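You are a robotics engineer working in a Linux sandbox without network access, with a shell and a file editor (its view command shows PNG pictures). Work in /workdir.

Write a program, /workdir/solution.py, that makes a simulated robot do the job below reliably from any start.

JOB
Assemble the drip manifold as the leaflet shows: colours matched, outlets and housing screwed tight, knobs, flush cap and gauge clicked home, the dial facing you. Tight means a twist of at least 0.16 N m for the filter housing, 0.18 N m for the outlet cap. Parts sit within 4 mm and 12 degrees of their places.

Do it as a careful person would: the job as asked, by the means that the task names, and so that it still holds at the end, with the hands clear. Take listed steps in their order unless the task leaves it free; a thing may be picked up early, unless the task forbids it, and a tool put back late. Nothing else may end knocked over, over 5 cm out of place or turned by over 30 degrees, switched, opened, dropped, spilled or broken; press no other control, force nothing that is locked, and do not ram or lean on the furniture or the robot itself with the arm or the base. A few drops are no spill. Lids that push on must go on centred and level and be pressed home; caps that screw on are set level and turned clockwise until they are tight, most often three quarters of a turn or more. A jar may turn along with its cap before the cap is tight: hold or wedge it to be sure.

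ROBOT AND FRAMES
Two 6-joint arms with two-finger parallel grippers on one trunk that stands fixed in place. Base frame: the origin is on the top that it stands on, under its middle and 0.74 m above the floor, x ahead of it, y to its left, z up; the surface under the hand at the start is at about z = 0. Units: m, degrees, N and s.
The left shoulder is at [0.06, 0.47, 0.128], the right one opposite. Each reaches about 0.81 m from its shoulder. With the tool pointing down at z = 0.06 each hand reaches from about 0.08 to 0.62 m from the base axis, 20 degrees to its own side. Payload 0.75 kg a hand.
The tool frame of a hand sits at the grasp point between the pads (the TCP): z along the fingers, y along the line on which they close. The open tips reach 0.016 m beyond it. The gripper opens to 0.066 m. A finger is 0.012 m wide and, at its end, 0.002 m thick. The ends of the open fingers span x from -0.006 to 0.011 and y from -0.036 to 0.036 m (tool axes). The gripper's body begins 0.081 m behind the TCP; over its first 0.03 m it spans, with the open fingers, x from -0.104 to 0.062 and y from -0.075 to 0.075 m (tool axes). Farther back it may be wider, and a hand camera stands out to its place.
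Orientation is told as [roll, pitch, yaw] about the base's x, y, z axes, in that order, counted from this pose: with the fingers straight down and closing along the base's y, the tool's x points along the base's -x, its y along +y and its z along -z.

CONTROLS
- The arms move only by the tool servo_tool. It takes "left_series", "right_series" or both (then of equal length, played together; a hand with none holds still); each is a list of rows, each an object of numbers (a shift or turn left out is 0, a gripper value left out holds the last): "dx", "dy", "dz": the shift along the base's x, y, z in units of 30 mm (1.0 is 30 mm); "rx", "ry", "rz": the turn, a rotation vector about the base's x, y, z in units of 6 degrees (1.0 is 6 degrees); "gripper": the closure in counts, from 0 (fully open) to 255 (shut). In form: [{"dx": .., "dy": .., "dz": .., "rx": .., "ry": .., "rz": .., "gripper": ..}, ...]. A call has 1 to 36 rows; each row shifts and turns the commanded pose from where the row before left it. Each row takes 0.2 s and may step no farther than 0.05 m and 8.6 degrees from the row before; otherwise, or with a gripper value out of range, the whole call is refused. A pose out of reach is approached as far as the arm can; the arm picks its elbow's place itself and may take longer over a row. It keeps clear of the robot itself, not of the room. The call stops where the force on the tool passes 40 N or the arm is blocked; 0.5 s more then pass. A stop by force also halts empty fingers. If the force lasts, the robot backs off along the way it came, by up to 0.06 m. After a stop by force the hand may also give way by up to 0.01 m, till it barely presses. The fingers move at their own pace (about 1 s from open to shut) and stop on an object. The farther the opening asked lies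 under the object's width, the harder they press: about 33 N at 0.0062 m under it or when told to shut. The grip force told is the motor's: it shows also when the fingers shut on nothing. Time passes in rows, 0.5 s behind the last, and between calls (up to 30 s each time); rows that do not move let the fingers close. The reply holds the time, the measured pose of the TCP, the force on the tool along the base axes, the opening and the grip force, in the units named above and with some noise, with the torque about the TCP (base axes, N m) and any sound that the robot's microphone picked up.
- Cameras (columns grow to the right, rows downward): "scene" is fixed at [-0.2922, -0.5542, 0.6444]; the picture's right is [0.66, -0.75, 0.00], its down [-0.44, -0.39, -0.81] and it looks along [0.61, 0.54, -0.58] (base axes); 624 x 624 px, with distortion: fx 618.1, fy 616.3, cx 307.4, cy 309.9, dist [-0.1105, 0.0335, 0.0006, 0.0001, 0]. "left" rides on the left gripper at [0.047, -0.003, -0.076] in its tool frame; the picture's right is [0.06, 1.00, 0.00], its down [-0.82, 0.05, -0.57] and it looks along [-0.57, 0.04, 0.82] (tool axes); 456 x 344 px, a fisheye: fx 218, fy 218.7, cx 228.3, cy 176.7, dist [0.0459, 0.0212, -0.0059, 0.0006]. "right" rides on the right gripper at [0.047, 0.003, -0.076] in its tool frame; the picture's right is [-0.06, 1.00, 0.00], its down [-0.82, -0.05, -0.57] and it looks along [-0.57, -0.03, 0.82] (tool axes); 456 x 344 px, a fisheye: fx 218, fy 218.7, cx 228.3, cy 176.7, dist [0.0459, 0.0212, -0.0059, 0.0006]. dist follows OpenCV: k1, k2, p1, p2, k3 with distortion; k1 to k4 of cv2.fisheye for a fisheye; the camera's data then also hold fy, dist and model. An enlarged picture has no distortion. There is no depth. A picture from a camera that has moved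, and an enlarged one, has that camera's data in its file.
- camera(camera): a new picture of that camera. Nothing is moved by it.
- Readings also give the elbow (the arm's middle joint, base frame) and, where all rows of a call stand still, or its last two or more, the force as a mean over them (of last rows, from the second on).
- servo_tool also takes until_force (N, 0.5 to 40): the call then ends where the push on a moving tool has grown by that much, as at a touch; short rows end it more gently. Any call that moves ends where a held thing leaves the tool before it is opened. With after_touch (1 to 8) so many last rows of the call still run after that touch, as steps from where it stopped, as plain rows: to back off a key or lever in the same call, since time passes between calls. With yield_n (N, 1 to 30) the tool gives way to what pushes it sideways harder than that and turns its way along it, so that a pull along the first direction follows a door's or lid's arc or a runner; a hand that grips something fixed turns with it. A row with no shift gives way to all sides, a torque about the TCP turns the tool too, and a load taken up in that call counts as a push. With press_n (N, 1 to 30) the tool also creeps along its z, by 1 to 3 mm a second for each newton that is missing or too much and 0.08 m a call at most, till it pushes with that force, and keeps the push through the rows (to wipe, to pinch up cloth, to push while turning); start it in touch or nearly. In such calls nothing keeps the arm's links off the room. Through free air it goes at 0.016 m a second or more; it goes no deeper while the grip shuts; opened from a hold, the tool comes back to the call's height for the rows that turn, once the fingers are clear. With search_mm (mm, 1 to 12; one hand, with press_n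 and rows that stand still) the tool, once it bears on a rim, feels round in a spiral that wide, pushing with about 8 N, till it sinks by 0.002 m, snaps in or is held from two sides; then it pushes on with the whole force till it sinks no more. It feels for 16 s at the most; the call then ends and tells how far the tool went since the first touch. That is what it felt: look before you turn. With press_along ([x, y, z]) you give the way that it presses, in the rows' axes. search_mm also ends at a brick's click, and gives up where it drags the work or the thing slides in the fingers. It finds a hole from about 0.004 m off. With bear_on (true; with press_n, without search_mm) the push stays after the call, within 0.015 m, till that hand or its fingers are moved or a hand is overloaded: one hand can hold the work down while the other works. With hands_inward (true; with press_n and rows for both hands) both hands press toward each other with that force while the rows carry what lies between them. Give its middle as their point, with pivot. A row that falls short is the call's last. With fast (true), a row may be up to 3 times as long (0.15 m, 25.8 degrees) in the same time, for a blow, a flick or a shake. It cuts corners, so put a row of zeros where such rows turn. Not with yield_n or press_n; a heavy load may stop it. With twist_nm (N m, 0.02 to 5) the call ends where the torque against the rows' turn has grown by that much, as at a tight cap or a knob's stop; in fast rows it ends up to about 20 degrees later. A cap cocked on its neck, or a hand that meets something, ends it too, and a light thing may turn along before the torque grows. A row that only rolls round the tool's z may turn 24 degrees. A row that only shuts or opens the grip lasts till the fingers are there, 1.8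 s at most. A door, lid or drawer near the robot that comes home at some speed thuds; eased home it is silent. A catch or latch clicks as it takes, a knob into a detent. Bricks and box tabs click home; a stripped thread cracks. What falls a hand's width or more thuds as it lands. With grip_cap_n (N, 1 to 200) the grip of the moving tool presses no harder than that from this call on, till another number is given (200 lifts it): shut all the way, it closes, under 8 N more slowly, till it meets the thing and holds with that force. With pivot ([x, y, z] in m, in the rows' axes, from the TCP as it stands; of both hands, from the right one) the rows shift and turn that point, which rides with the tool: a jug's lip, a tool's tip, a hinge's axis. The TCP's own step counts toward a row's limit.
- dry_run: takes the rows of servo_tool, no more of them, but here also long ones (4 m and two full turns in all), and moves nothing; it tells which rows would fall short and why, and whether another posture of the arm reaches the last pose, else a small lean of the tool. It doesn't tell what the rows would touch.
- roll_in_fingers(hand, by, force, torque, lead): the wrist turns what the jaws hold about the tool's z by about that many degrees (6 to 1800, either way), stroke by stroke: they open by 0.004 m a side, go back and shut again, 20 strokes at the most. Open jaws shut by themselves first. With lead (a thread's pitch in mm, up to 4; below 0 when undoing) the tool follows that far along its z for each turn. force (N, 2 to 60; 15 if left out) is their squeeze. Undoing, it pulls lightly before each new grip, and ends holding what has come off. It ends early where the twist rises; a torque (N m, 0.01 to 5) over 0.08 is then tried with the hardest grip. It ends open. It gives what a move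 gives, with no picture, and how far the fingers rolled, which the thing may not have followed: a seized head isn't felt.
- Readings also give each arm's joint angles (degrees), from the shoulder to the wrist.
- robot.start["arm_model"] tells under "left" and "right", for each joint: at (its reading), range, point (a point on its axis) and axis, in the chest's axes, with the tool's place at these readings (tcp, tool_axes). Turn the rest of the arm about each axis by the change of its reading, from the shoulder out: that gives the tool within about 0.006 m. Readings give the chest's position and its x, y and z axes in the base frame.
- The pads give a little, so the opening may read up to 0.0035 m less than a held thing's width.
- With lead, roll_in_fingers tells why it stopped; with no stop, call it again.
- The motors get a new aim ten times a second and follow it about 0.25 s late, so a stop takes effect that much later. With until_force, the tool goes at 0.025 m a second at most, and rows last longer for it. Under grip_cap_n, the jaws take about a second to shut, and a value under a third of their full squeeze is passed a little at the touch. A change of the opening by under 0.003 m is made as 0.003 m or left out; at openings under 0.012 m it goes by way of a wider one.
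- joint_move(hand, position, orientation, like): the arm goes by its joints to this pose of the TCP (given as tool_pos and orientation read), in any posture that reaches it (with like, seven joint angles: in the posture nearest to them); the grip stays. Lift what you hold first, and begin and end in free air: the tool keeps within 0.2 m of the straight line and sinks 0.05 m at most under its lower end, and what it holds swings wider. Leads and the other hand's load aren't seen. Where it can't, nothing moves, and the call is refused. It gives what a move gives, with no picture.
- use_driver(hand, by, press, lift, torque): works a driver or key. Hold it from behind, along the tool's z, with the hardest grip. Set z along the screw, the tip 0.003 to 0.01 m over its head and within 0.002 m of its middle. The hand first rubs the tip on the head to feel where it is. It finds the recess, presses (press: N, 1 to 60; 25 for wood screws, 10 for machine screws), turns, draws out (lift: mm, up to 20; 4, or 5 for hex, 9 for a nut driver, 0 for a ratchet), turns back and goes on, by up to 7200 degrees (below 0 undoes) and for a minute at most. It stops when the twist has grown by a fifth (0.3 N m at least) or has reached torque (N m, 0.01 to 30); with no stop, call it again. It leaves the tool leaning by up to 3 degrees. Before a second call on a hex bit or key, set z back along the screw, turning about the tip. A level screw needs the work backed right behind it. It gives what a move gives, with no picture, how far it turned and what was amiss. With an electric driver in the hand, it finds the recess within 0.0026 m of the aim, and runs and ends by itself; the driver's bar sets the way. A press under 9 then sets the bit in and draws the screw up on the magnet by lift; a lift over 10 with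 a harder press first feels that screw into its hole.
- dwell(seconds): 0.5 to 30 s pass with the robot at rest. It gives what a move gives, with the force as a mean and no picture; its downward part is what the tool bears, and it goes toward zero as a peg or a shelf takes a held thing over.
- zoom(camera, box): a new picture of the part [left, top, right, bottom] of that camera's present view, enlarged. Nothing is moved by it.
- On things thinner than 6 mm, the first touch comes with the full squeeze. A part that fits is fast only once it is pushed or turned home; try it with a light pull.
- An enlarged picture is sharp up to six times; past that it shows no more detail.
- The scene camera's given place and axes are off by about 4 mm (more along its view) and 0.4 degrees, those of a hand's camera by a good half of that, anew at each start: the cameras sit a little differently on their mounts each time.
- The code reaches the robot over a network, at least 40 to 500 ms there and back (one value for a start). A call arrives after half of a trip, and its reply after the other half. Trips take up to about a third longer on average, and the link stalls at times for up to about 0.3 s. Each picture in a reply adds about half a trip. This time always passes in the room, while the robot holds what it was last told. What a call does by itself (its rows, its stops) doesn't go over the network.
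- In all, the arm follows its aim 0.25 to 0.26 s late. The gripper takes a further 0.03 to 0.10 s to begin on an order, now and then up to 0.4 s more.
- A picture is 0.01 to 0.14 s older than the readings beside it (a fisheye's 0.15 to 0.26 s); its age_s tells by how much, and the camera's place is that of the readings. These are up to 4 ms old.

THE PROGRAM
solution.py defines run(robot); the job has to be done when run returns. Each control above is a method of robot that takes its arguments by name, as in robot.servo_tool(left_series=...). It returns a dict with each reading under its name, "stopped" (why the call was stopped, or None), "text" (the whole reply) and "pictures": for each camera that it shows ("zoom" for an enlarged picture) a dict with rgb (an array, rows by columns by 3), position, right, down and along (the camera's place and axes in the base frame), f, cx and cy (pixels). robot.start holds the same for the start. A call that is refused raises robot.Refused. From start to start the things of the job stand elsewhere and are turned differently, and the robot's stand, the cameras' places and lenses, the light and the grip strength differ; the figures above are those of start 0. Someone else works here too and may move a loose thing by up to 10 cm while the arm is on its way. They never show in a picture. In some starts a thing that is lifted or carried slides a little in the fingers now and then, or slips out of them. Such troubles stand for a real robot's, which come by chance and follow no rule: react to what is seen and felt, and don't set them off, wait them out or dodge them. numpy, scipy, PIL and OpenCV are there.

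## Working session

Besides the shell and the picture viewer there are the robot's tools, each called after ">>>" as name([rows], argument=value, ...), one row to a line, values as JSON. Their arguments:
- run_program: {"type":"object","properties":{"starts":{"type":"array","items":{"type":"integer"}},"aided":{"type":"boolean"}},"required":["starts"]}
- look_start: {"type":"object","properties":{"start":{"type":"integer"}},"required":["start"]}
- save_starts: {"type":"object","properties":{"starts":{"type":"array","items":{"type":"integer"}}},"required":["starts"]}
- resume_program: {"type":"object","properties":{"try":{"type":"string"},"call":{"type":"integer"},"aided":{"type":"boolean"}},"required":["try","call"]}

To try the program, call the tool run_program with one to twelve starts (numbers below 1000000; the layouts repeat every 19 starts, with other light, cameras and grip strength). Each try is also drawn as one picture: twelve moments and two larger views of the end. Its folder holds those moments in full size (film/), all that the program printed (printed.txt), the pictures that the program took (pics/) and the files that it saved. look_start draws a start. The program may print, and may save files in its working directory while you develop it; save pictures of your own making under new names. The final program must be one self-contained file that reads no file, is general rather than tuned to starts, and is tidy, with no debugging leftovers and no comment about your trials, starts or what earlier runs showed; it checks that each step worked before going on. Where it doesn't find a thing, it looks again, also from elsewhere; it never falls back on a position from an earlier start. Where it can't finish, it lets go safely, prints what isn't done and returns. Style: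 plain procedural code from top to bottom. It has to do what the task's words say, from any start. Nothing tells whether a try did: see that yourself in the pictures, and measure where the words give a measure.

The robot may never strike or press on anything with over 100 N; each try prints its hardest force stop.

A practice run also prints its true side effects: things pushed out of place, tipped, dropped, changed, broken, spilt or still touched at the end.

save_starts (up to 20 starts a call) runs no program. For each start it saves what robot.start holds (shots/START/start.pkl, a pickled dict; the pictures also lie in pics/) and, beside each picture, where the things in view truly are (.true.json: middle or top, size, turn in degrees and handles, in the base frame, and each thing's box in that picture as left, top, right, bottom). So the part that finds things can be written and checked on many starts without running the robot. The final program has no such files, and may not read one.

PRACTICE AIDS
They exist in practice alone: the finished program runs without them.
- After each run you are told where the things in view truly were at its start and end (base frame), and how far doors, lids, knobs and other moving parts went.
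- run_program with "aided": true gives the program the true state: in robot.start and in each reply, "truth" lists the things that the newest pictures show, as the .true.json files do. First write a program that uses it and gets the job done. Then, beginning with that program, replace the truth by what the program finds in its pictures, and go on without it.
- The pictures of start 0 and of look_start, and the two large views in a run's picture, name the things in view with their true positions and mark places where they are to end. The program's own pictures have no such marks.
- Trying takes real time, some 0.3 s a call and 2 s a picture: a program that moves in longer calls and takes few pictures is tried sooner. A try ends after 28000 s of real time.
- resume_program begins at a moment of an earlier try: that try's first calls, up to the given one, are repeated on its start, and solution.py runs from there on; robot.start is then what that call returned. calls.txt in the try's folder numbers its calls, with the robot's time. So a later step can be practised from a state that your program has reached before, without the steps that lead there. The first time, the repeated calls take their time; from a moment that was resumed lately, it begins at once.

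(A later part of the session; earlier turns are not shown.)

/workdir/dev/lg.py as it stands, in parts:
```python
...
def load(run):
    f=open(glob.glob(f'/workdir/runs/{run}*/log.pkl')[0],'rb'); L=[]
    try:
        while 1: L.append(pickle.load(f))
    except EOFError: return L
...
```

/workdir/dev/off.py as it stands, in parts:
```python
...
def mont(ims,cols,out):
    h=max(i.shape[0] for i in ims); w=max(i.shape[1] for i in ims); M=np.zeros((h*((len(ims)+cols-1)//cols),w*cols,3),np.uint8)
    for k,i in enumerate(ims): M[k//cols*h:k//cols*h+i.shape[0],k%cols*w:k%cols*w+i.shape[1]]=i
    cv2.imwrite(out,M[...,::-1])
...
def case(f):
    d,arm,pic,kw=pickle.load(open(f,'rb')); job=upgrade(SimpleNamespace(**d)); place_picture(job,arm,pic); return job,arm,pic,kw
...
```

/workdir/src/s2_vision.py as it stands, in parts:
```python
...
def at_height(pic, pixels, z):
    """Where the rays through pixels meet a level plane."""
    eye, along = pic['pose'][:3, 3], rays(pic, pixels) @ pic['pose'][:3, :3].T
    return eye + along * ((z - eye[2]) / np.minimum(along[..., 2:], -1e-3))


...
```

```bash
cd /workdir; cat src/sa_survey.py src/sb_run.py; cat exp/common.py; cat dev/hooks.py
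```

```text
# ---------------------------------------------------------------- getting to know the table

# Views for the left hand, mirrored for the right: x, y, z (m), yaw and lean (degrees).
BOARD_VIEWS = [(0.33, 0.03, 0.22, 0, 0), (0.38, 0.12, 0.19, -90, 0), (0.32, 0.1, 0.18, -45, 25), (0.36, 0.1, 0.19, 50, 0)]
SPARE_VIEWS = [(0.38, 0.08, 0.2, 0, 0), (0.28, 0.05, 0.22, -20, 10), (0.36, 0.2, 0.22, -30, 0)]
TABLE_VIEWS = [(0.5, 0.35, 0.2, 0, 0), (0.35, 0.35, 0.2, 0, -5), (0.25, 0.3, 0.2, 0, -15), (0.26, 0.09, 0.2, 0, -5),
               (0.15, 0.17, 0.21, -10, -24)]


def view_from(job, arm, x, y, z, yaw, lean):
    make_way(job, arm)
    travel(job, arm, within_reach(arm, pointing((x, y * arm.side, z), yaw * arm.side * DEG, lean * DEG)), 0.066)
    pic = take_picture(job, arm)
    DEV.case(job, arm, pic, 'view')  #D
    return pic


def find_labels(job, arm, pic):
    """Finds the manifold roughly, by its row of four coloured labels, and reads their colours."""
    masks = np.dstack([vivid(arm, pic), sort_pixels(arm, pic) == SORTS.index('board')]).astype(np.float32)
    cell, best = 0.004, (0, None, None)
    grid = np.moveaxis(np.mgrid[0.15:0.6:cell, -0.5:0.45:cell, BOARD_TOP * MM:1:1], 0, -1)[:, :, 0]
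    for yaw in np.arange(-24, 25, 2) * DEG:
        u, v = np.moveaxis(pixels_of(pic, carry(turned(z=yaw), grid)).astype(np.float32), -1, 0)
        shares = np.array([cv2.blur(cv2.remap(mask, u, v, cv2.INTER_NEAREST), (13, 5)) for mask in masks.transpose(2, 0, 1)])
        labels = np.array([np.roll(shares[:-1], round(-y * MM / cell), 2) for y in LINES])
        beside = sum(np.roll(shares[-1], round(-y * MM / cell), 1) for y in (PORT_Y, FILTER_Y))
        score = np.sqrt(labels.max(0).clip(0)).sum(0) + np.sqrt(labels.max(1).clip(0)).sum(0) + beside
        row, column = np.unravel_index(score.argmax(), score.shape)
        if score[row, column] > best[0]:
            origin = carry(turned(z=yaw), grid[row, column] - (LABEL_X * MM, 0, 0))
            best = score[row, column], np.r_[origin[:2], yaw], labels[:, :, row, column]
    _, pose, shares = best
    DEV.log('labels', pose, shares.max(1), shares.argmax(1))  #D
    if pose is None or shares.max(1).min() < 0.15 or len(set(shares.argmax(1))) < len(LINES):
        return False
    job.labels = [list(COLOURS)[number] for number in shares.argmax(1)]
    job.board.shape = manifold_shape(job.labels)
    job.errors[:3] = pose
    job.doubt[:3], job.doubt[:, :3] = 0, 0
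    job.doubt[:3, :3] = np.diag([0.02, 0.02, 4 * DEG]) ** 2
    return True


def find_leaflet(job, views):
    """The leaflet behind the manifold: the leaning sheet that best covers the white pixels and none of the table's."""
    eyes, along, white = [], [], []
    for arm, pic in views:
        pixels = np.indices(pic['hidden'].shape)[::-1, ::5, ::5].reshape(2, -1).T
        sorts, spots = sort_pixels(arm, pic)[pixels[:, 1], pixels[:, 0]], at_height(pic, pixels, 0)
        telling = (sorts == SORTS.index('white')) & (abs(spots[:, 1]) < 0.5) & (spots[:, 0] < 0.8)
        telling = (telling | (sorts == SORTS.index('table'))) & (spots[:, 0] > job.errors[0] + 0.075)
        along.append(spots[telling] - pic['pose'][:3, 3])
        eyes.append(np.tile(pic['pose'][:3, 3], (telling.sum(), 1)))
        white.append(sorts[telling] == SORTS.index('white'))
    eyes, along, white = np.vstack(eyes), np.vstack(along), np.concatenate(white)

    def sheet(values):
        x, y, yaw, tilt = values * (0.01, 0.01, DEG, 3 * DEG)
        return true_board(job.errors) @ shifted(0.12 + x, y - 0.05) @ turned(z=yaw) @ turned(y=30 * DEG + tilt)

    def misfit(values):
        back = inv(sheet(values))
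        eye, ray = carry(back, eyes), along @ back[:3, :3].T
        hit = eye - ray * (eye[:, :1] / np.maximum(ray[:, :1], 1e-6))
        inside = np.minimum(0.213 - abs(hit[:, 1]), 0.15 - abs(hit[:, 2] - 0.15))
        return np.tanh(inside / 0.003) @ np.where(white, -1, 1) + values @ values

    pose = sheet(minimize(misfit, np.zeros(4), method='Powell', options={'xtol': 0.02}).x)
    DEV.log('leaflet', pose[:3, 3], np.arccos(pose[2, 2]) / DEG)  #D
    prop = placed([box(WHITE, 50, 250, -220, 220, 0, 60)], shifted(*pose[:3, 3]) @ turned(z=heading(pose[:, 0])))
    return placed([box(WHITE, -3, 5, -220, 220, 0, 300)], pose) + prop


def find_rack(job, views):
    """The markers' rack: the long wooden block that best agrees with all pictures. Its x points away from the robot."""
    pics = [bare_table(job, arm, pic) for arm, pic in views]
    racks = [guess for pic in pics for guess in candidates_in(job, pic, ['wood']) if guess.kind == 'rack']
    if not racks:
        return None
    rack = max(racks, key=lambda guess: sum(np.prod(likeness(pic, guess.shape, guess.pose)) for pic in pics))
    pics = [pic for pic in pics if likeness(pic, rack.shape, rack.pose)[1] > 0.3]
    rack.trust = 1 + climb(job, pics, rack, (3, 2, 1, 0.5, 0.25)) / max(len(pics), 1)
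    rack.pose = rack.pose @ turned(z=np.pi * (rack.pose[0, 0] < 0))
    return rack


def follow_rack(job, arm, pic, rack):
    """The rack is light and gets dragged along, so it is sought anew whenever a hand comes to it."""
    if climb(job, [bare_table(job, arm, pic)], rack, (2, 1, 0.5)) < 0.55:
        rack.pose = (find_rack(job, [(arm, pic)]) or rack).pose


def find_markers(job, rack):
    """Looks at the markers' faces from the robot's side, for their colours and their exact places."""
    arm = min(job.arms, key=lambda arm: norm(arm.shoulder - rack.pose[:3, 3]))
    markers = [new_thing('marker', 'red', shifted(x * MM, 0, 5 * MM), rack) for x in RACK_SLOTS]
    for back, height in ((0.06, 0.2), (0.1, 0.19), (0.02, 0.22)):
        make_way(job, arm)
        travel(job, arm, within_reach(arm, rack.pose @ pointing((-back, 0, height), 0, 10 * DEG)), 0.066)
        follow_rack(job, arm, take_picture(job, arm), rack)
        pic = take_picture(job, arm, carry(rack.pose, (0, 0, 0.06)), 0.11)
        refine(job, pic, rack, 4)
        pixels = np.argwhere(~pic['hidden'][::2, ::2])[:, ::-1] * 2
        flags = [placed(marker.shape, inv(pic['pose']) @ pose_of(job, marker))[1] for marker in markers]
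        which, hues = cast(flags, rays(pic, pixels), np.zeros(3))[2], vivid(arm, pic)[pixels[:, 1], pixels[:, 0]]
        shares = np.array([hues[which == slot].sum(0) / max((which == slot).sum(), 100) for slot in range(len(markers))])
        DEV.log('markers', shares.max(1), shares.argmax(1))  #D
        if shares.max(1).min() > 0.3 and len(set(shares.argmax(1))) == len(markers):
            job.things += [new_thing('marker', list(COLOURS)[number], marker.pose, rack)
                           for marker, number in zip(markers, shares.argmax(1))]
            refine(job, pic, rack)
            DEV.log('rack', rack.pose[:3, 3] / MM, heading(rack.pose[:, 0]) / DEG)  #D
            DEV.show(pic, 'markers'); DEV.case(job, arm, pic, 'markers')  #D
            return
    raise Trouble('the markers in the rack could not be told apart')


def survey(job):
    """Calibrates both arms on the manifold and finds everything that is on the table."""
    views = []
    for arm in job.arms:
        sightings = 0
        for view in BOARD_VIEWS + SPARE_VIEWS:
            views.append((arm, view_from(job, arm, *view)))
            if job.labels or find_labels(job, *views[-1]):
                sightings += sight_board(job, *views[-1], 45)
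            if sightings == len(BOARD_VIEWS):
                break
        if sightings < 2:
            raise Trouble('the manifold was not found')
        views += [(arm, view_from(job, arm, *view)) for view in TABLE_VIEWS]
    for arm, pic in views:
        place_picture(job, arm, pic)
    job.fixtures = own_parts(job) + find_leaflet(job, views)
    rack = find_rack(job, views)
    if not rack:
        raise Trouble('the rack with the markers was not found')
    job.things.append(rack)
    find_markers(job, rack)
    for arm, pic in views:
        scan(job, arm, pic)
    DEV.things(job)  #D


def own_parts(job):
    """The robot's post and the feet of its arms."""
    post = [rod(GREY, 54, 0, 50), rod(BLACK, 44, 50, 125)]
    post += placed([rod(BLACK, 26, 0, 400)], shifted(z=0.1) @ turned(y=-20 * DEG))
    return post + [solid for arm in job.arms
                   for solid in placed([rod(BLACK, 110, 0, 25), rod(BLACK, 75, 25, 170)], shifted(*arm.shoulder[:2]))]


def new_job(robot):
    robot = Rec(robot)  #D
    return Record(robot=robot, reply=robot.start, heard='', arms=[new_arm(robot.start, hand) for hand in HANDS],
                  errors=np.zeros(45), doubt=np.diag(np.r_[1, 1, 1, ARM_DOUBT, ARM_DOUBT] ** 2), labels=None,
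                  board=Record(shape=[], base=None), lost=False, things=[], fixtures=[], places=[], last_seen=np.zeros(3))


# ---------------------------------------------------------------- the job

# Heights (mm) of each part's lower end: at home, surely inside, at the rim, and clear of everything.
HEIGHTS = {'knob': (47, 52, 56, 56), 'insert': (62.5, 68, 78, 78), 'cap': (68, 76, 86.7, 86.7),
           'screen': (58, 65, 74.2, 74.2), 'housing': (62.4, 71.5, 74.2, 116), 'flush cap': (121.5, 126, 131.4, 131.4),
           'gauge': (58.5, 65, 72.2, 72.2), 'marker': (17.5, 28, 42.3, 42.3)}


def new_place(kind, colour, x, y):
    """A place, with the side on which the hand's camera sees most of the manifold and how much that counts."""
    seat, inside, mouth, entry = np.array(HEIGHTS[kind]) * MM
    frame = shifted(x * MM, y * MM, seat)
    frames, camera, view = ([frame @ spin for spin in SPINS], (-1, 0, 0), 0.6) if kind in ROUND else ([frame], (0, -1, 0), 2)
    return Record(kind=kind, colour=colour, frame=frame, frames=frames, camera=camera, view=view,
                  inside=inside - seat, mouth=mouth - seat, entry=entry - seat, turned=0.0,
                  click=kind in ('knob', 'flush cap', 'gauge'), twist=kind in ('cap', 'housing'), thing=None, done=False)


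def leaflet_steps(job):
    """The places on the manifold, in the leaflet's order."""
    lines = list(zip(job.labels, LINES))
    return ([new_place('knob', None, VALVE_X, y) for _, y in lines]
            + [new_place('insert', colour, 0, y) for colour, y in lines]
            + [new_place('cap', None, 0, y) for _, y in lines]
            + [new_place(kind, None, 0, FILTER_Y) for kind in ('screen', 'housing', 'flush cap')]
            + [new_place('gauge', None, 0, PORT_Y)]
            + [new_place('marker', colour, RAIL_X, y) for colour, y in lines])


def serving_arms(job, place):
    """The arms that reach a place well, the nearer one first."""
    def distance(arm):
        return norm((seat_of(job, place)[:3, 3] - arm.shoulder)[:2])

    near, far = sorted(job.arms, key=distance)
    limit = 0.56 if place.twist else 0.61 if place.kind in ROUND else 0.8
    return [near, far] if distance(far) < limit else [near]


def plan_mounting(job, thing, place):
    """A move to the place. The gauge lies on its dial, so it can only go in sideways, to be turned later."""
    frames = [true_board(job.errors) @ frame for frame in place.frames]
    if thing.kind == 'gauge' and not is_upright(thing.pose):
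        frames = [frames[0] @ turned(z=yaw * DEG) for yaw in (90, 75, 105)]
    return plan_move(job, serving_arms(job, place), thing, frames, place)


def mount(job, plan, place):
    arm, thing, seated = plan.arm, plan.thing, plan.thing.base is job.board
    grip(job, plan)
    place.frame, place.thing = inv(true_board(job.errors)) @ plan.end, thing
    if seated:
        go_round(job, arm, place, difference(plan.end, pose_of(job, thing))[5] * -1, pace=4)
        DEV.state(job, arm, 'turned', difference(plan.end, pose_of(job, thing))[3:] / DEG)  #D
        sink(job, arm, place)
    else:
        lift(job, arm)
        put_in(job, arm, place)
    if thing.kind not in ROUND and abs(heading(place.frame[:, 0])) > 10 * DEG:
        loosen(job, arm, job.board, place.frame @ shifted(z=offset_from(job, place)[2]))
        height_seen(job, arm, place)  #D
        withdraw(job, arm)
    else:
        finish(job, arm, place)


def prepare(job, thing, place):
    """Sets a thing down anew: upright if it can be, and where the arm that mounts it can take it."""
    pose, arm, plan = pose_of(job, thing), serving_arms(job, place)[0], None
    if thing.kind in ROUND and pose[2, 2] > -0.7:
        plan = plan_setting_down(job, thing, arm, 0)
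    if not plan and not is_upright(pose):
        plan = plan_setting_down(job, thing, arm, max(KINDS[thing.kind][1][:2], key=abs))
    if not plan:
        thing.trust -= 0.3
        raise Trouble('there is no way to take the %s' % thing.kind)
    grip(job, plan)
    lift(job, plan.arm)
    set_down(job, plan.arm, plan.end)
    thing.moves += 1


def suitable(job, place):
    return [thing for thing in job.things if (thing.kind, thing.colour) == (place.kind, place.colour)
            and thing.base is not job.board and thing.trust > (-0.2 if thing.base else 0.45)]


def look_for(job, place):
    """Looks the table over, first near where the last thing went missing, till a part for the place turns up."""
    def distance(option):
        arm, (x, y, *_) = option
        return norm(job.last_seen[:2] - (x - 0.1, y * arm.side))

    for arm, view in sorted(product(job.arms, TABLE_VIEWS + BOARD_VIEWS + SPARE_VIEWS), key=distance):
        pic = view_from(job, arm, *view)
        sight_board(job, arm, pic)
        scan(job, arm, pic)
        DEV.things(job)  #D
        if any(thing.trust > 0.7 for thing in suitable(job, place)):
            return


def advance(job, place):
    """Makes the next move towards having the right part home in a place."""
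    thing, arm = place.thing, serving_arms(job, place)[0]
    if thing in job.things and thing.base is job.board and thing.trust < 0.45:
        job.things.remove(thing)
    if thing not in job.things or thing.base is not job.board:
        if not any(thing.trust > (0.3 if thing.base else 0.65) for thing in suitable(job, place)):
            look_for(job, place)
        if not suitable(job, place):
            raise Trouble('no %s is to be seen' % place.kind)
        thing = min(suitable(job, place),
                    key=lambda thing: norm(middle_of(job, thing) - arm.shoulder) + 3 * max(0.8 - thing.trust, 0))
    job.last_seen = middle_of(job, thing)
    plan = plan_mounting(job, thing, place) if is_upright(thing.pose) or thing.kind not in ROUND else None
    if plan and (thing.base or thing.moves > 1 or (plan.tilt < 32 * DEG if thing.kind in ROUND else plan.cost < 30)):
        mount(job, plan, place)
    else:
        prepare(job, thing, place)


def put_aside(job, arm):
    """Sets the held thing down on a free spot, in the first way of resting that its grasp allows."""
    thing, hand = arm.held, hand_points(min(arm.width + 0.011, 0.066))
    tilts = sorted(KINDS[thing.kind][1], key=lambda tilt: abs(np.cos(tilt * DEG) - pose_of(job, thing)[2, 2]))
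    for tilt, spot in product(tilts + [0], free_spots(job, thing, arm)[:60:5]):
        rest = resting(thing.shape, turned(y=tilt * DEG))
        frame = best_frame(arm, obstacles(job), [spot @ spin @ rest for spin in SPINS], arm.grasp, hand)[1]
        if frame is not None:
            return set_down(job, arm, frame)
    raise Trouble('there is no room for the %s' % thing.kind)


def recover(job, place):
    """Empties the hands and takes them up. What has left the fingers is forgotten, to be looked for."""
    for arm in job.arms:
        thing = arm.held
        if thing and not holds(job, arm):
            job.things.remove(thing)
            job.last_seen, thing.arm, arm.held = tool_pose(job, arm)[:3, 3], None, None
        elif thing and thing is place.thing and norm(offset_from(job, place)) < place.inside:
            loosen(job, arm, job.board, place.frame @ shifted(z=max(offset_from(job, place)[2], 0)))
        elif thing:
            relax(job, arm)
            withdraw(job, arm)
            put_aside(job, arm)
        if tool_pose(job, arm)[2, 3] < OVERHEAD + 0.02:
            set_grip(job, arm, max(job.reply[arm.hand + '_opening'], arm.width + 0.011))
            withdraw(job, arm)
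    for view in BOARD_VIEWS + SPARE_VIEWS:
        if job.lost:
            pic = view_from(job, job.arms[0], *view)
            job.lost = not (sight_board(job, job.arms[0], pic, 45)
                            or find_labels(job, job.arms[0], pic) and sight_board(job, job.arms[0], pic, 45))


def fill(job, place):
    """Gets the right part home in a place. Tells whether that worked."""
    troubled = False
    for _ in range(12):
        try:
            if troubled:
                recover(job, place)
            troubled = False
            advance(job, place)
        except Trouble as trouble:
            print('%s; trying again' % trouble)
            DEV.log('TROUBLE', trouble); DEV.checkpoint(job, 'trouble')  #D
            troubled = True
        if place.done:
            return True
    return False


def run(robot):
    job = new_job(robot)
    survey(job)
    job.places = leaflet_steps(job)
    work(job)


def work(job):
    for number, place in enumerate(job.places):
        if not place.done:
            DEV.checkpoint(job, 'STEP %d %s' % (number, place.kind))  #D
            if not fill(job, place):
                print('Not done: the %s, and what comes after it.' % place.kind)
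                break
    for arm in job.arms:
        travel(job, arm, rest_pose(arm), 0.066)
import pickle, json, glob, os
DEV.Solid=Solid; DEV.Record=Record
def dev_start(): return int(os.getcwd().split('start')[-1].split('_')[0])
def dev_resume(robot,run,call):
    job=Record(**pickle.load(open(glob.glob(f'/workdir/runs/{run:03d}_start{dev_start()}/cp/{call}.pkl')[0],'rb'))); job.robot=Rec(robot,call); return job
def upgrade(job):
    if hasattr(job,'manifold'): job.board.shape=job.manifold; job.board.base=None; job.lost=False; del job.manifold
    for t in job.things: t.shape=part_shape(t.kind,t.colour)
    return job
def dev_go(robot,run,call):
    job=upgrade(dev_resume(robot,run,call)); new=leaflet_steps(job)
    for p,q in zip(job.places,new):
        q.done,q.thing,q.turned=p.done,p.thing,p.turned
        if p.thing and p.thing.base is job.board: q.frame=p.thing.pose=moved_to(p.frame,q.frame[:3,3])
    job.places=new
    for t in job.things:
        if t.kind=='marker' and t.base and t.base.__dict__.get('kind')=='rack': t.pose=shifted(min(RACK_SLOTS,key=lambda x:abs(x*MM-t.pose[0,3]))*MM,0,.005)
    return job
import pickle, numpy as np, cv2, time, os
def mk(*a): return DEV.Solid(*a)
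def mr(): return DEV.Record()
class P(pickle.Pickler):
    def reducer_override(s,o): return (mk,tuple(o)) if type(o).__name__=='Solid' else (mr,(),vars(o)) if type(o).__name__=='Record' else NotImplemented
class Dev:
    n=0; on=False; last=None; ims=[]; f=None; rob=None; k=0
    def log(s,*a):
        if not s.on: return
        if s.f is None: s.f=open('dev.txt','w')
        t=[(np.array2string(np.asarray(x,float),precision=2,suppress_small=True,max_line_width=300) if isinstance(x,(np.ndarray,list)) and np.asarray(x).dtype.kind in 'fi' else f'{x:.2f}' if isinstance(x,float) else str(x)) for x in a]
        s.f.write(f'#{s.calls()} '+' '.join(t)+'\n'); s.f.flush()
    def things(s,job): s.log('things',' '.join(f"{t.colour or ''} {t.kind}{t.pose[:2,3].round(2)}/{np.degrees(np.arccos(np.clip(t.pose[2,2],-1,1))):.0f}/{t.trust:.2f}" for t in job.things if not t.base))
    def state(s,job,arm,tag,*a):
        r=job.reply; h=arm.hand; s.log(tag,*a,'t',r['clock'],'F',np.array(r.get(h+'_mean force',r[h+'_ft_force'])),'T',np.array(r[h+'_wrist_torque']),'open',r[h+'_opening']*1e3,r[h+'_grip_force'])
    def calls(s): return s.n
    def overlay(s,pic,uv,good): pic['_ov']=(uv,good)
    def keep(s,pic): pic.setdefault('_ovs',[]).append(pic.pop('_ov',(np.zeros((0,2)),np.zeros(0,bool))))
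    def draw(s,pic):
        if '_ov' in pic: s.keep(pic)
        im=np.clip(pic['rgb'].astype(np.float32)*1.25,0,255).astype(np.uint8)
        for uv,good in pic.get('_ovs',[]):
            for p,g in zip(uv,good):
                if abs(p).max()<2000: cv2.circle(im,(int(round(p[0])),int(round(p[1]))),0 if g else 1,(0,255,0) if g else (255,0,255),-1)
        return im
    def show(s,pic,tag):
        if not s.on: return
        os.makedirs('ov',exist_ok=True); s.k+=1
        cv2.imwrite(f'ov/{pic.get("_n",0):04d}_{tag.replace(" ","_")}.jpg',s.draw(pic)[...,::-1],[1,88])
    def case(s,job,arm,pic,tag,**kw):
        if not s.on: return
        d={k:v for k,v in vars(job).items() if k!='robot'}; p={k:v for k,v in pic.items() if k not in('rays','sorts','_ovs','_ov','hidden')}; p['soft']={}
        os.makedirs('cases',exist_ok=True); f=open(f'cases/{pic.get("_n",0):04d}_{tag.replace(" ","_")}.pkl','wb'); P(f).dump((d,arm,p,kw)); f.close()
    def checkpoint(s,job,tag):
        if not s.on: return
        d={k:v for k,v in vars(job).items() if k!='robot'}
        os.makedirs('cp',exist_ok=True); f=open(f'cp/{s.n}.pkl','wb'); P(f).dump(d); f.close(); s.log('CHECKPOINT',tag,'t',round(time.time()-s.t0),'cpu',round(time.process_time()))
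DEV=Dev(); DEV.t0=time.time()
class Rec:
    def __init__(s,robot,n=0):
        s.r=robot; s.start=robot.start; s.Refused=robot.Refused; s.f=open('log.pkl','wb'); DEV.n=n; DEV.on=True; s._w('start',{},robot.start)
    def _w(s,n,kw,r):
        r=dict(r)
        if 'pictures' in r: r['pictures']={c:{k:(v if k!='rgb' else None) for k,v in p.items()} for c,p in r['pictures'].items()}
        r.pop('scene',0); r.pop('left',0); r.pop('right',0); r.pop('zoom',0)
        pickle.dump((n,kw,r),s.f); s.f.flush()
    def __getattr__(s,n):
        fn=getattr(s.r,n)
        def g(**kw):
            try: r=fn(**kw)
            except s.Refused as e:
                DEV.log('REFUSED',n,e); raise
            DEV.n+=1; s._w(n,kw,r)
            for p in r.get('pictures',{}).values(): p['_n']=DEV.n
            return r
        return g
```

```bash
cd /workdir; python - <<'E'
import json,glob
for s in (0,1,4):
    for f in sorted(glob.glob(f'shots/{s}/pics/*.true.json'))[:3]:
        d=json.load(open(f))
        things=d if isinstance(d,list) else d.get('things',d)
        for t in things:
            if 'rack' in json.dumps(t) or 'marker' in json.dumps(t): print(s,f[-20:],json.dumps(t))
E
cat dev/t23.py; cat dev/off.py; ls runs/032_start4/cases | grep -i marker; ls runs/032_start0/cases | grep -i marker
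```

```text
0 s/000_left.true.json {"name": "line marker", "centre": [0.321, -0.298, 0.056], "size": [0.044, 0.004, 0.102], "yaw": -89.0, "tilt": 3, "foot_top_z": [0.005, 0.107]}
0 s/000_left.true.json {"name": "line marker", "centre": [0.413, -0.297, 0.056], "size": [0.044, 0.004, 0.102], "yaw": -89.0, "tilt": 3, "foot_top_z": [0.005, 0.107], "box": [-38, 122, -24, 135]}
0 s/000_left.true.json {"name": "line marker", "centre": [0.275, -0.299, 0.056], "size": [0.044, 0.004, 0.102], "yaw": -89.0, "tilt": 3, "foot_top_z": [0.005, 0.107]}
0 s/000_left.true.json {"name": "line marker", "centre": [0.367, -0.298, 0.056], "size": [0.044, 0.004, 0.102], "yaw": -89.0, "tilt": 3, "foot_top_z": [0.005, 0.107]}
0 /000_right.true.json {"name": "line marker", "centre": [0.321, -0.298, 0.056], "size": [0.044, 0.004, 0.102], "yaw": -89.0, "tilt": 3, "foot_top_z": [0.005, 0.107], "box": [51, 90, 103, 120]}
0 /000_right.true.json {"name": "line marker", "centre": [0.413, -0.297, 0.056], "size": [0.044, 0.004, 0.102], "yaw": -89.0, "tilt": 3, "foot_top_z": [0.005, 0.107]}
0 /000_right.true.json {"name": "line marker", "centre": [0.275, -0.299, 0.056], "size": [0.044, 0.004, 0.102], "yaw": -89.0, "tilt": 3, "foot_top_z": [0.005, 0.107], "box": [37, 59, 95, 83]}
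0 /000_right.true.json {"name": "line marker", "centre": [0.367, -0.298, 0.056], "size": [0.044, 0.004, 0.102], "yaw": -89.0, "tilt": 3, "foot_top_z": [0.005, 0.107], "box": [66, 119, 113, 154]}
0 /000_scene.true.json {"name": "line marker", "centre": [0.321, -0.298, 0.056], "size": [0.044, 0.004, 0.102], "yaw": -89.0, "tilt": 3, "foot_top_z": [0.005, 0.107], "box": [454, 356, 474, 412]}
0 /000_scene.true.json {"name": "line marker", "centre": [0.413, -0.297, 0.056], "size": [0.044, 0.004, 0.102], "yaw": -89.0, "tilt": 3, "foot_top_z": [0.005, 0.107]}
0 /000_scene.true.json {"name": "line marker", "centre": [0.275, -0.299, 0.056], "size": [0.044, 0.004, 0.102], "yaw": -89.0, "tilt": 3, "foot_top_z": [0.005, 0.107], "box": [437, 373, 470, 430]}
0 /000_scene.true.json {"name": "line marker", "centre": [0.367, -0.298, 0.056], "size": [0.044, 0.004, 0.102], "yaw": -89.0, "tilt": 3, "foot_top_z": [0.005, 0.107], "box": [470, 344, 474, 391]}
1 s/000_left.true.json {"name": "line marker", "centre": [0.395, -0.376, 0.056], "size": [0.044, 0.004, 0.102], "yaw": -104.0, "tilt": 3, "foot_top_z": [0.005, 0.107], "box": [-27, 122, 7, 144]}
1 s/000_left.true.json {"name": "line marker", "centre": [0.485, -0.399, 0.056], "size": [0.044, 0.004, 0.102], "yaw": -104.0, "tilt": 3, "foot_top_z": [0.005, 0.107]}
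1 s/000_left.true.json {"name": "line marker", "centre": [0.351, -0.365, 0.056], "size": [0.044, 0.004, 0.102], "yaw": -104.0, "tilt": 3, "foot_top_z": [0.005, 0.107], "box": [-35, 104, 2, 130]}
1 s/000_left.true.json {"name": "line marker", "centre": [0.44, -0.388, 0.056], "size": [0.044, 0.004, 0.102], "yaw": -104.0, "tilt": 3, "foot_top_z": [0.005, 0.107], "box": [-10, 139, 11, 154]}
1 /000_right.true.json {"name": "line marker", "centre": [0.395, -0.376, 0.056], "size": [0.044, 0.004, 0.102], "yaw": -104.0, "tilt": 3, "foot_top_z": [0.005, 0.107], "box": [25, 149, 69, 182]}
1 /000_right.true.json {"name": "line marker", "centre": [0.485, -0.399, 0.056], "size": [0.044, 0.004, 0.102], "yaw": -104.0, "tilt": 3, "foot_top_z": [0.005, 0.107]}
1 /000_right.true.json {"name": "line marker", "centre": [0.351, -0.365, 0.056], "size": [0.044, 0.004, 0.102], "yaw": -104.0, "tilt": 3, "foot_top_z": [0.005, 0.107], "box": [14, 123, 62, 155]}
1 /000_right.true.json {"name": "line marker", "centre": [0.44, -0.388, 0.056], "size": [0.044, 0.004, 0.102], "yaw": -104.0, "tilt": 3, "foot_top_z": [0.005, 0.107]}
1 /000_scene.true.json {"name": "line marker", "centre": [0.395, -0.376, 0.056], "size": [0.044, 0.004, 0.102], "yaw": -104.0, "tilt": 3, "foot_top_z": [0.005, 0.107], "box": [416, 401, 435, 443]}
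1 /000_scene.true.json {"name": "line marker", "centre": [0.485, -0.399, 0.056], "size": [0.044, 0.004, 0.102], "yaw": -104.0, "tilt": 3, "foot_top_z": [0.005, 0.107], "box": [462, 384, 483, 426]}
1 /000_scene.true.json {"name": "line marker", "centre": [0.351, -0.365, 0.056], "size": [0.044, 0.004, 0.102], "yaw": -104.0, "tilt": 3, "foot_top_z": [0.005, 0.107], "box": [392, 409, 409, 452]}
1 /000_scene.true.json {"name": "line marker", "centre": [0.44, -0.388, 0.056], "size": [0.044, 0.004, 0.102], "yaw": -104.0, "tilt": 3, "foot_top_z": [0.005, 0.107], "box": [439, 393, 459, 435]}
4 s/000_left.true.json {"name": "line marker", "centre": [0.369, -0.366, 0.056], "size": [0.044, 0.004, 0.102], "yaw": -103.0, "tilt": 3, "foot_top_z": [0.005, 0.107], "box": [-35, 101, -19, 116]}
4 s/000_left.true.json {"name": "line marker", "centre": [0.458, -0.386, 0.056], "size": [0.044, 0.004, 0.102], "yaw": -103.0, "tilt": 3, "foot_top_z": [0.005, 0.107], "box": [-40, 146, -7, 178]}
4 s/000_left.true.json {"name": "line marker", "centre": [0.324, -0.356, 0.056], "size": [0.044, 0.004, 0.102], "yaw": -103.0, "tilt": 3, "foot_top_z": [0.005, 0.107], "box": [-30, 75, -24, 83]}
4 s/000_left.true.json {"name": "line marker", "centre": [0.414, -0.376, 0.056], "size": [0.044, 0.004, 0.102], "yaw": -103.0, "tilt": 3, "foot_top_z": [0.005, 0.107], "box": [-39, 124, -14, 155]}
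4 /000_right.true.json {"name": "line marker", "centre": [0.369, -0.366, 0.056], "size": [0.044, 0.004, 0.102], "yaw": -103.0, "tilt": 3, "foot_top_z": [0.005, 0.107], "box": [40, 135, 87, 171]}
4 /000_right.true.json {"name": "line marker", "centre": [0.458, -0.386, 0.056], "size": [0.044, 0.004, 0.102], "yaw": -103.0, "tilt": 3, "foot_top_z": [0.005, 0.107], "box": [70, 206, 92, 225]}
4 /000_right.true.json {"name": "line marker", "centre": [0.324, -0.356, 0.056], "size": [0.044, 0.004, 0.102], "yaw": -103.0, "tilt": 3, "foot_top_z": [0.005, 0.107], "box": [30, 106, 83, 140]}
4 /000_right.true.json {"name": "line marker", "centre": [0.414, -0.376, 0.056], "size": [0.044, 0.004, 0.102], "yaw": -103.0, "tilt": 3, "foot_top_z": [0.005, 0.107]}
4 /000_scene.true.json {"name": "line marker", "centre": [0.369, -0.366, 0.056], "size": [0.044, 0.004, 0.102], "yaw": -103.0, "tilt": 3, "foot_top_z": [0.005, 0.107], "box": [372, 162, 389, 197]}
4 /000_scene.true.json {"name": "line marker", "centre": [0.458, -0.386, 0.056], "size": [0.044, 0.004, 0.102], "yaw": -103.0, "tilt": 3, "foot_top_z": [0.005, 0.107], "box": [344, 148, 351, 176]}
4 /000_scene.true.json {"name": "line marker", "centre": [0.324, -0.356, 0.056], "size": [0.044, 0.004, 0.102], "yaw": -103.0, "tilt": 3, "foot_top_z": [0.005, 0.107], "box": [386, 173, 403, 208]}
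4 /000_scene.true.json {"name": "line marker", "centre": [0.414, -0.376, 0.056], "size": [0.044, 0.004, 0.102], "yaw": -103.0, "tilt": 3, "foot_top_z": [0.005, 0.107], "box": [358, 156, 368, 186]}
from off import *
import solution
ims=[]
for f in sorted(glob.glob('/workdir/runs/032_*/cases/*_hover_marker.pkl')):
    job,arm,pic,kw=case(f); rack=[t for t in job.things if t.kind=='rack'][0]; ms=[t for t in job.things if t.base is rack]
    if norm(pic['pose'][:2,3]-rack.pose[:2,3])>.2: continue
    for t in ms: t.pose=shifted(min(RACK_SLOTS,key=lambda x:abs(x*MM-t.pose[0,3]))*MM,0,.005)
    p0=rack.pose; v=climb(job,[bare_table(job,arm,pic)],new_thing('rack',None,p0),(2,1,.5)); follow_rack(job,arm,pic,rack); p1=rack.pose; e=job.errors
    n=int(f.split('/')[-1][:4]); g=glob.glob(f[:-21]+'%04d_look_marker.pkl'%(n+1))
    if g:
        _,_,p2,_=case(g[0]); m=refine(job,p2,rack); ims.append(cv2.resize(DEV.draw(p2),(300,300)))
        print(f[18:36],round(v,2),p0[:2,3]*1e3,p1[:2,3]*1e3,rack.pose[:3,3]*1e3,round(heading(rack.pose[:,0])/DEG,1),round(m,2))
mont(ims,4,'/workdir/tmp/a.png')
import collections
R=collections.defaultdict(list)
for f in sorted(glob.glob('/workdir/runs/032_start[04]/cases/*_hand_*.pkl')):
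    job,arm,pic,kw=case(f)
    if norm(pose_of(job,arm.held)[:2,3]-carry(true_board(job.errors),(0,-.03,0))[:2])>.2 or pose_of(job,arm.held)[2,3]>.15: continue
    d=spread(1.5,.3,shifted(0,-.03,.04)); a,b=[find_shape(pic,sh,true_board(job.errors),backdrop_for(job,job.board)+ex,d) for sh,ex in ((job.board.shape,placed(whole_shape(job,job.board)[len(job.board.shape):],true_board(job.errors))),(whole_shape(job,job.board),[]))]
    if a.count>10: R[arm.held.kind].append([a.match,a.count,b.match,b.count,*(abs(carry(a.pose,a.middle)-carry(b.pose,a.middle))/MM)])
for k,v in R.items(): print(k,len(v),np.mean(v,0),np.min(v,0)[:4],np.max(v,0)[4:])
import sys; sys.path.insert(0,'/workdir'); sys.path.insert(0,'/workdir/dev')
import pickle, json, glob, time, os
from solution import *
DEV.Solid=Solid; DEV.Record=Record; from types import SimpleNamespace
np.set_printoptions(precision=2,suppress=True,linewidth=220)
def truth(s):
    T={}
    for f in glob.glob(f'/workdir/shots/{s%19}/pics/*.true.json'):
        for t in json.load(open(f))['things']: T[(t['name'],tuple(t['centre']))]=t
    return list(T.values())
class Fake:
    def camera(s,camera): return {'pictures':{camera:s.pic}}
def newjob(start):
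    job=SimpleNamespace(robot=Fake(),reply=start,arms=[new_arm(start,h) for h in HANDS],errors=np.zeros(45),things=[])
    job.doubt=np.diag(np.r_[.02,.02,.05,ARM_DOUBT,ARM_DOUBT]**2); job.manifold=manifold_shape(list(COLOURS)); return job
def trueboard(s):
    m=[t for t in truth(s) if t['name']=='drip manifold'][0]
    return shifted(*m['centre'])@turned(z=(m['yaw']+90)*DEG)@shifted(.012,.022,-.039)
def mont(ims,cols,out):
    h=max(i.shape[0] for i in ims); w=max(i.shape[1] for i in ims); M=np.zeros((h*((len(ims)+cols-1)//cols),w*cols,3),np.uint8)
    for k,i in enumerate(ims): M[k//cols*h:k//cols*h+i.shape[0],k%cols*w:k%cols*w+i.shape[1]]=i
    cv2.imwrite(out,M[...,::-1])
def edge_of_mask(im,pic):
    e=cv2.morphologyEx(pic['hidden'].astype(np.uint8),cv2.MORPH_GRADIENT,np.ones((2,2),np.uint8))>0; im[e]=(255,255,0); return im
def case(f):
    d,arm,pic,kw=pickle.load(open(f,'rb')); job=upgrade(SimpleNamespace(**d)); place_picture(job,arm,pic); return job,arm,pic,kw
def verbose(): DEV.log=lambda *a: print(*[np.round(x,2) if isinstance(x,(float,np.ndarray)) else x for x in a])
def sortim(sorts):
    pal=np.array(list(PALETTE.values())+[(0,0,0),(255,0,255)],float); pal[SORTS.index('white')]=(200,200,200)
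    return np.clip(pal[sorts]*1.3,0,255).astype(np.uint8)
0041_markers.pkl
0717_hover_marker.pkl
0718_look_marker.pkl
0720_look_marker.pkl
0723_hand_marker.pkl
0729_hand_marker.pkl
0739_hover_marker.pkl
0795_hover_marker.pkl
0796_look_marker.pkl
0798_look_marker.pkl
0801_hand_marker.pkl
0803_hand_marker.pkl
0811_hover_marker.pkl
0812_look_marker.pkl
0814_look_marker.pkl
0817_hand_marker.pkl
0819_hand_marker.pkl
0826_hover_marker.pkl
0827_look_marker.pkl
0829_look_marker.pkl
0832_hand_marker.pkl
0834_hand_marker.pkl
0842_hover_marker.pkl
0843_look_marker.pkl
0845_look_marker.pkl
0847_look_marker.pkl
0849_look_marker.pkl
0853_hand_marker.pkl
0857_hand_marker.pkl
0865_check_marker.pkl
0869_hover_marker.pkl
0870_look_marker.pkl
0872_look_marker.pkl
0874_look_marker.pkl
0877_hand_marker.pkl
0881_hand_marker.pkl
0890_check_marker.pkl
0893_hover_marker.pkl
0894_look_marker.pkl
0948_hover_marker.pkl
0949_look_marker.pkl
0951_look_marker.pkl
0041_markers.pkl
0732_hover_marker.pkl
0733_look_marker.pkl
0735_look_marker.pkl
0738_hand_marker.pkl
0744_hand_marker.pkl
0754_hover_marker.pkl
0758_hover_marker.pkl
0759_look_marker.pkl
0761_look_marker.pkl
0764_hand_marker.pkl
0766_hand_marker.pkl
0774_hover_marker.pkl
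0775_look_marker.pkl
0777_look_marker.pkl
0780_hand_marker.pkl
0782_hand_marker.pkl
0790_hover_marker.pkl
0791_look_marker.pkl
0793_look_marker.pkl
0795_look_marker.pkl
0797_look_marker.pkl
0803_hover_marker.pkl
0804_look_marker.pkl
0806_look_marker.pkl
0808_look_marker.pkl
0810_look_marker.pkl
0816_hover_marker.pkl
0817_look_marker.pkl
0819_look_marker.pkl
0821_look_marker.pkl
0823_look_marker.pkl
0829_hover_marker.pkl
0830_look_marker.pkl
0832_look_marker.pkl
0834_look_marker.pkl
0836_look_marker.pkl
0842_hover_marker.pkl
0843_look_marker.pkl
0845_look_marker.pkl
0847_look_marker.pkl
0849_look_marker.pkl
0855_hover_marker.pkl
0856_look_marker.pkl
0858_look_marker.pkl
0860_look_marker.pkl
0862_look_marker.pkl
```

```bash
cd /workdir/dev; cat > t24.py <<'E'
from off import *
ims=[]
for f in ['032_start4/cases/0041_markers.pkl','032_start0/cases/0041_markers.pkl','032_start4/cases/0718_look_marker.pkl','032_start0/cases/0733_look_marker.pkl','032_start4/cases/0870_look_marker.pkl','032_start4/cases/0949_look_marker.pkl']:
    job,arm,pic,kw=case('/workdir/runs/'+f)
    ims.append(np.clip(pic['rgb']*1.3,0,255).astype(np.uint8)); print(pic['rgb'].shape,pic['f'])
mont(ims,3,'/workdir/tmp/a.png')
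E
python t24.py
```

```text
(456, 456, 3) 420.4
(456, 456, 3) 432.8
(456, 456, 3) 509.5
(456, 456, 3) 505.3
(456, 456, 3) 402.6
(456, 456, 3) 418.9
```

View /workdir/tmp/a.png

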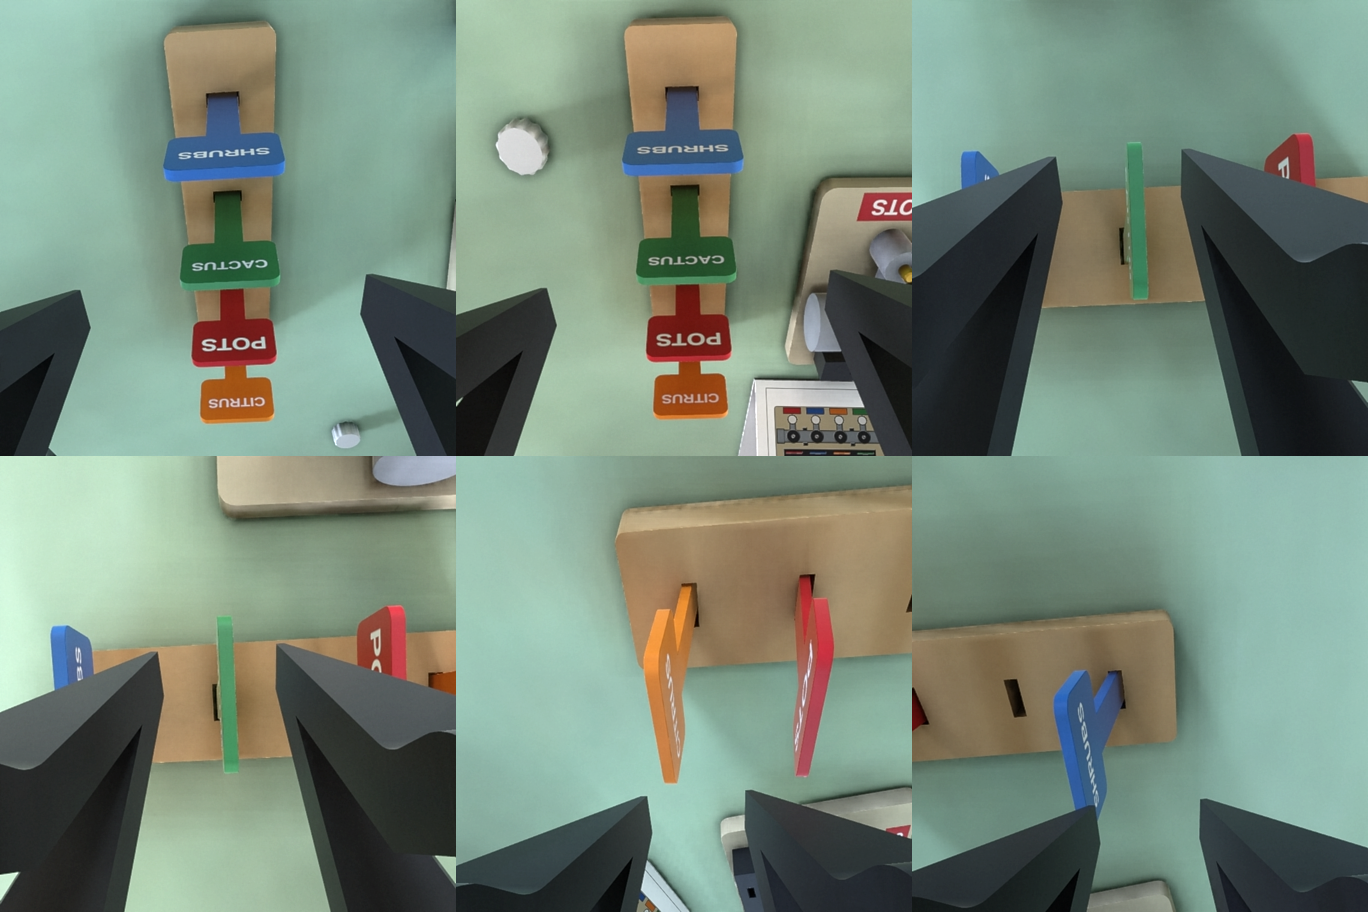

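```bash
cd /workdir/dev; cat > t24.py <<'E'
from off import *
job,arm,pic,kw=case('/workdir/runs/032_start4/cases/0870_look_marker.pkl')
for z in (.024,.028,.032):
    P=at_height(pic,np.array([[616-456,540-456],[637-456,668-456],[690-456,605-456],[807-456,595-456],[911-456,515-456],[911-456,654-456]],float),z)*1e3
    print(z,'width',norm(P[0]-P[1]),norm(P[4]-P[5]),'spacing',norm(P[2]-P[3]),'end',norm((P[0]+P[1])/2-P[2]))
job,arm,pic,kw=case('/workdir/runs/032_start4/cases/0949_look_marker.pkl')
for z in (.024,.028,.032):
    P=at_height(pic,np.array([[1173-912,616-456],[1176-912,741-456],[1117-912,690-456],[1015-912,698-456],[1011-912,680-456],[1020-912,716-456]],float),z)*1e3
    print(z,'width',norm(P[0]-P[1]),'spacing',norm(P[2]-P[3]),'end',norm((P[0]+P[1])/2-P[2]),'slot',norm(P[4]-P[5]))
for s in (4,0):
  job,arm,pic,kw=case(f'/workdir/runs/032_start{s}/cases/0041_markers.pkl')
  for z in (.024,.028,.032):
    px=np.array([[164,33],[275,29],[223,103],[228,197]],float) if s==4 else np.array([[625-456,28],[737-456,25],[682-456,97],[683-456,191]],float)
    P=at_height(pic,px,z)*1e3
    print(z,'width',norm(P[0]-P[1]),'spacing',norm(P[2]-P[3]),'end',norm((P[0]+P[1])/2-P[2]),P[2])
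E
python t24.py; grep -h -i "rack" ../runs/032_start*/printed.txt | head; ls ../runs/032_start4 | head -30;  grep -h -o '{"name": "[a-z ]*rack[^}]*}' ../shots/*/pics/*.true.json | head -3; grep -h -o '"name": "[^"]*"' ../shots/*/pics/*.true.json | sort | uniq -c
```

```text
0.024 width 47.410037358616144 53.172720540263754 spacing 48.04180816777431 end 26.226966844269096
0.028 width 46.404906713355466 52.04541641049419 spacing 47.023283476939206 end 25.670934206960553
0.032 width 45.39977606809492 50.91811228072467 spacing 46.00475878610416 end 25.11490156965202
0.024 width 51.87235568170418 spacing 46.9546102842548 end 26.3081661829058 slot 15.549767082369433
0.028 width 50.8636169065808 spacing 46.04150473039923 end 25.796562902462423 slot 15.247377634387334
0.032 width 49.854878131457525 spacing 45.12839917654375 end 25.284959622018977 slot 14.944988186405125
0.024 width 49.40274427779035 spacing 45.59583538348355 end 27.341247720237053 [ 327.92 -351.58   24.  ]
0.028 width 48.586539135380306 spacing 44.84252590935361 end 26.8895305673663 [ 327.11 -351.36   28.  ]
0.032 width 47.77033399297024 spacing 44.08921643522365 end 26.437813414495533 [ 326.3  -351.14   32.  ]
0.024 width 49.66778264984924 spacing 45.370719300457985 end 26.87012793649513 [ 268.43 -297.94   24.  ]
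0.028 width 48.85785448753027 spacing 44.630862972158134 end 26.431959124041686 [ 267.56 -297.92   28.  ]
0.032 width 48.04792632521135 spacing 43.8910066438584 end 25.993790311588214 [ 266.7 -297.9   32. ]
calls.txt
cases
cp
dev.txt
film
film.png
log.pkl
ov
pics
printed.txt
solution.py
     57 "name": "drip manifold"
     57 "name": "filter housing"
     57 "name": "filter screen"
    228 "name": "flow insert"
     54 "name": "flush cap"
    228 "name": "line marker"
    114 "name": "outlet cap"
     57 "name": "pressure gauge"
     60 "name": "valve knob"
```

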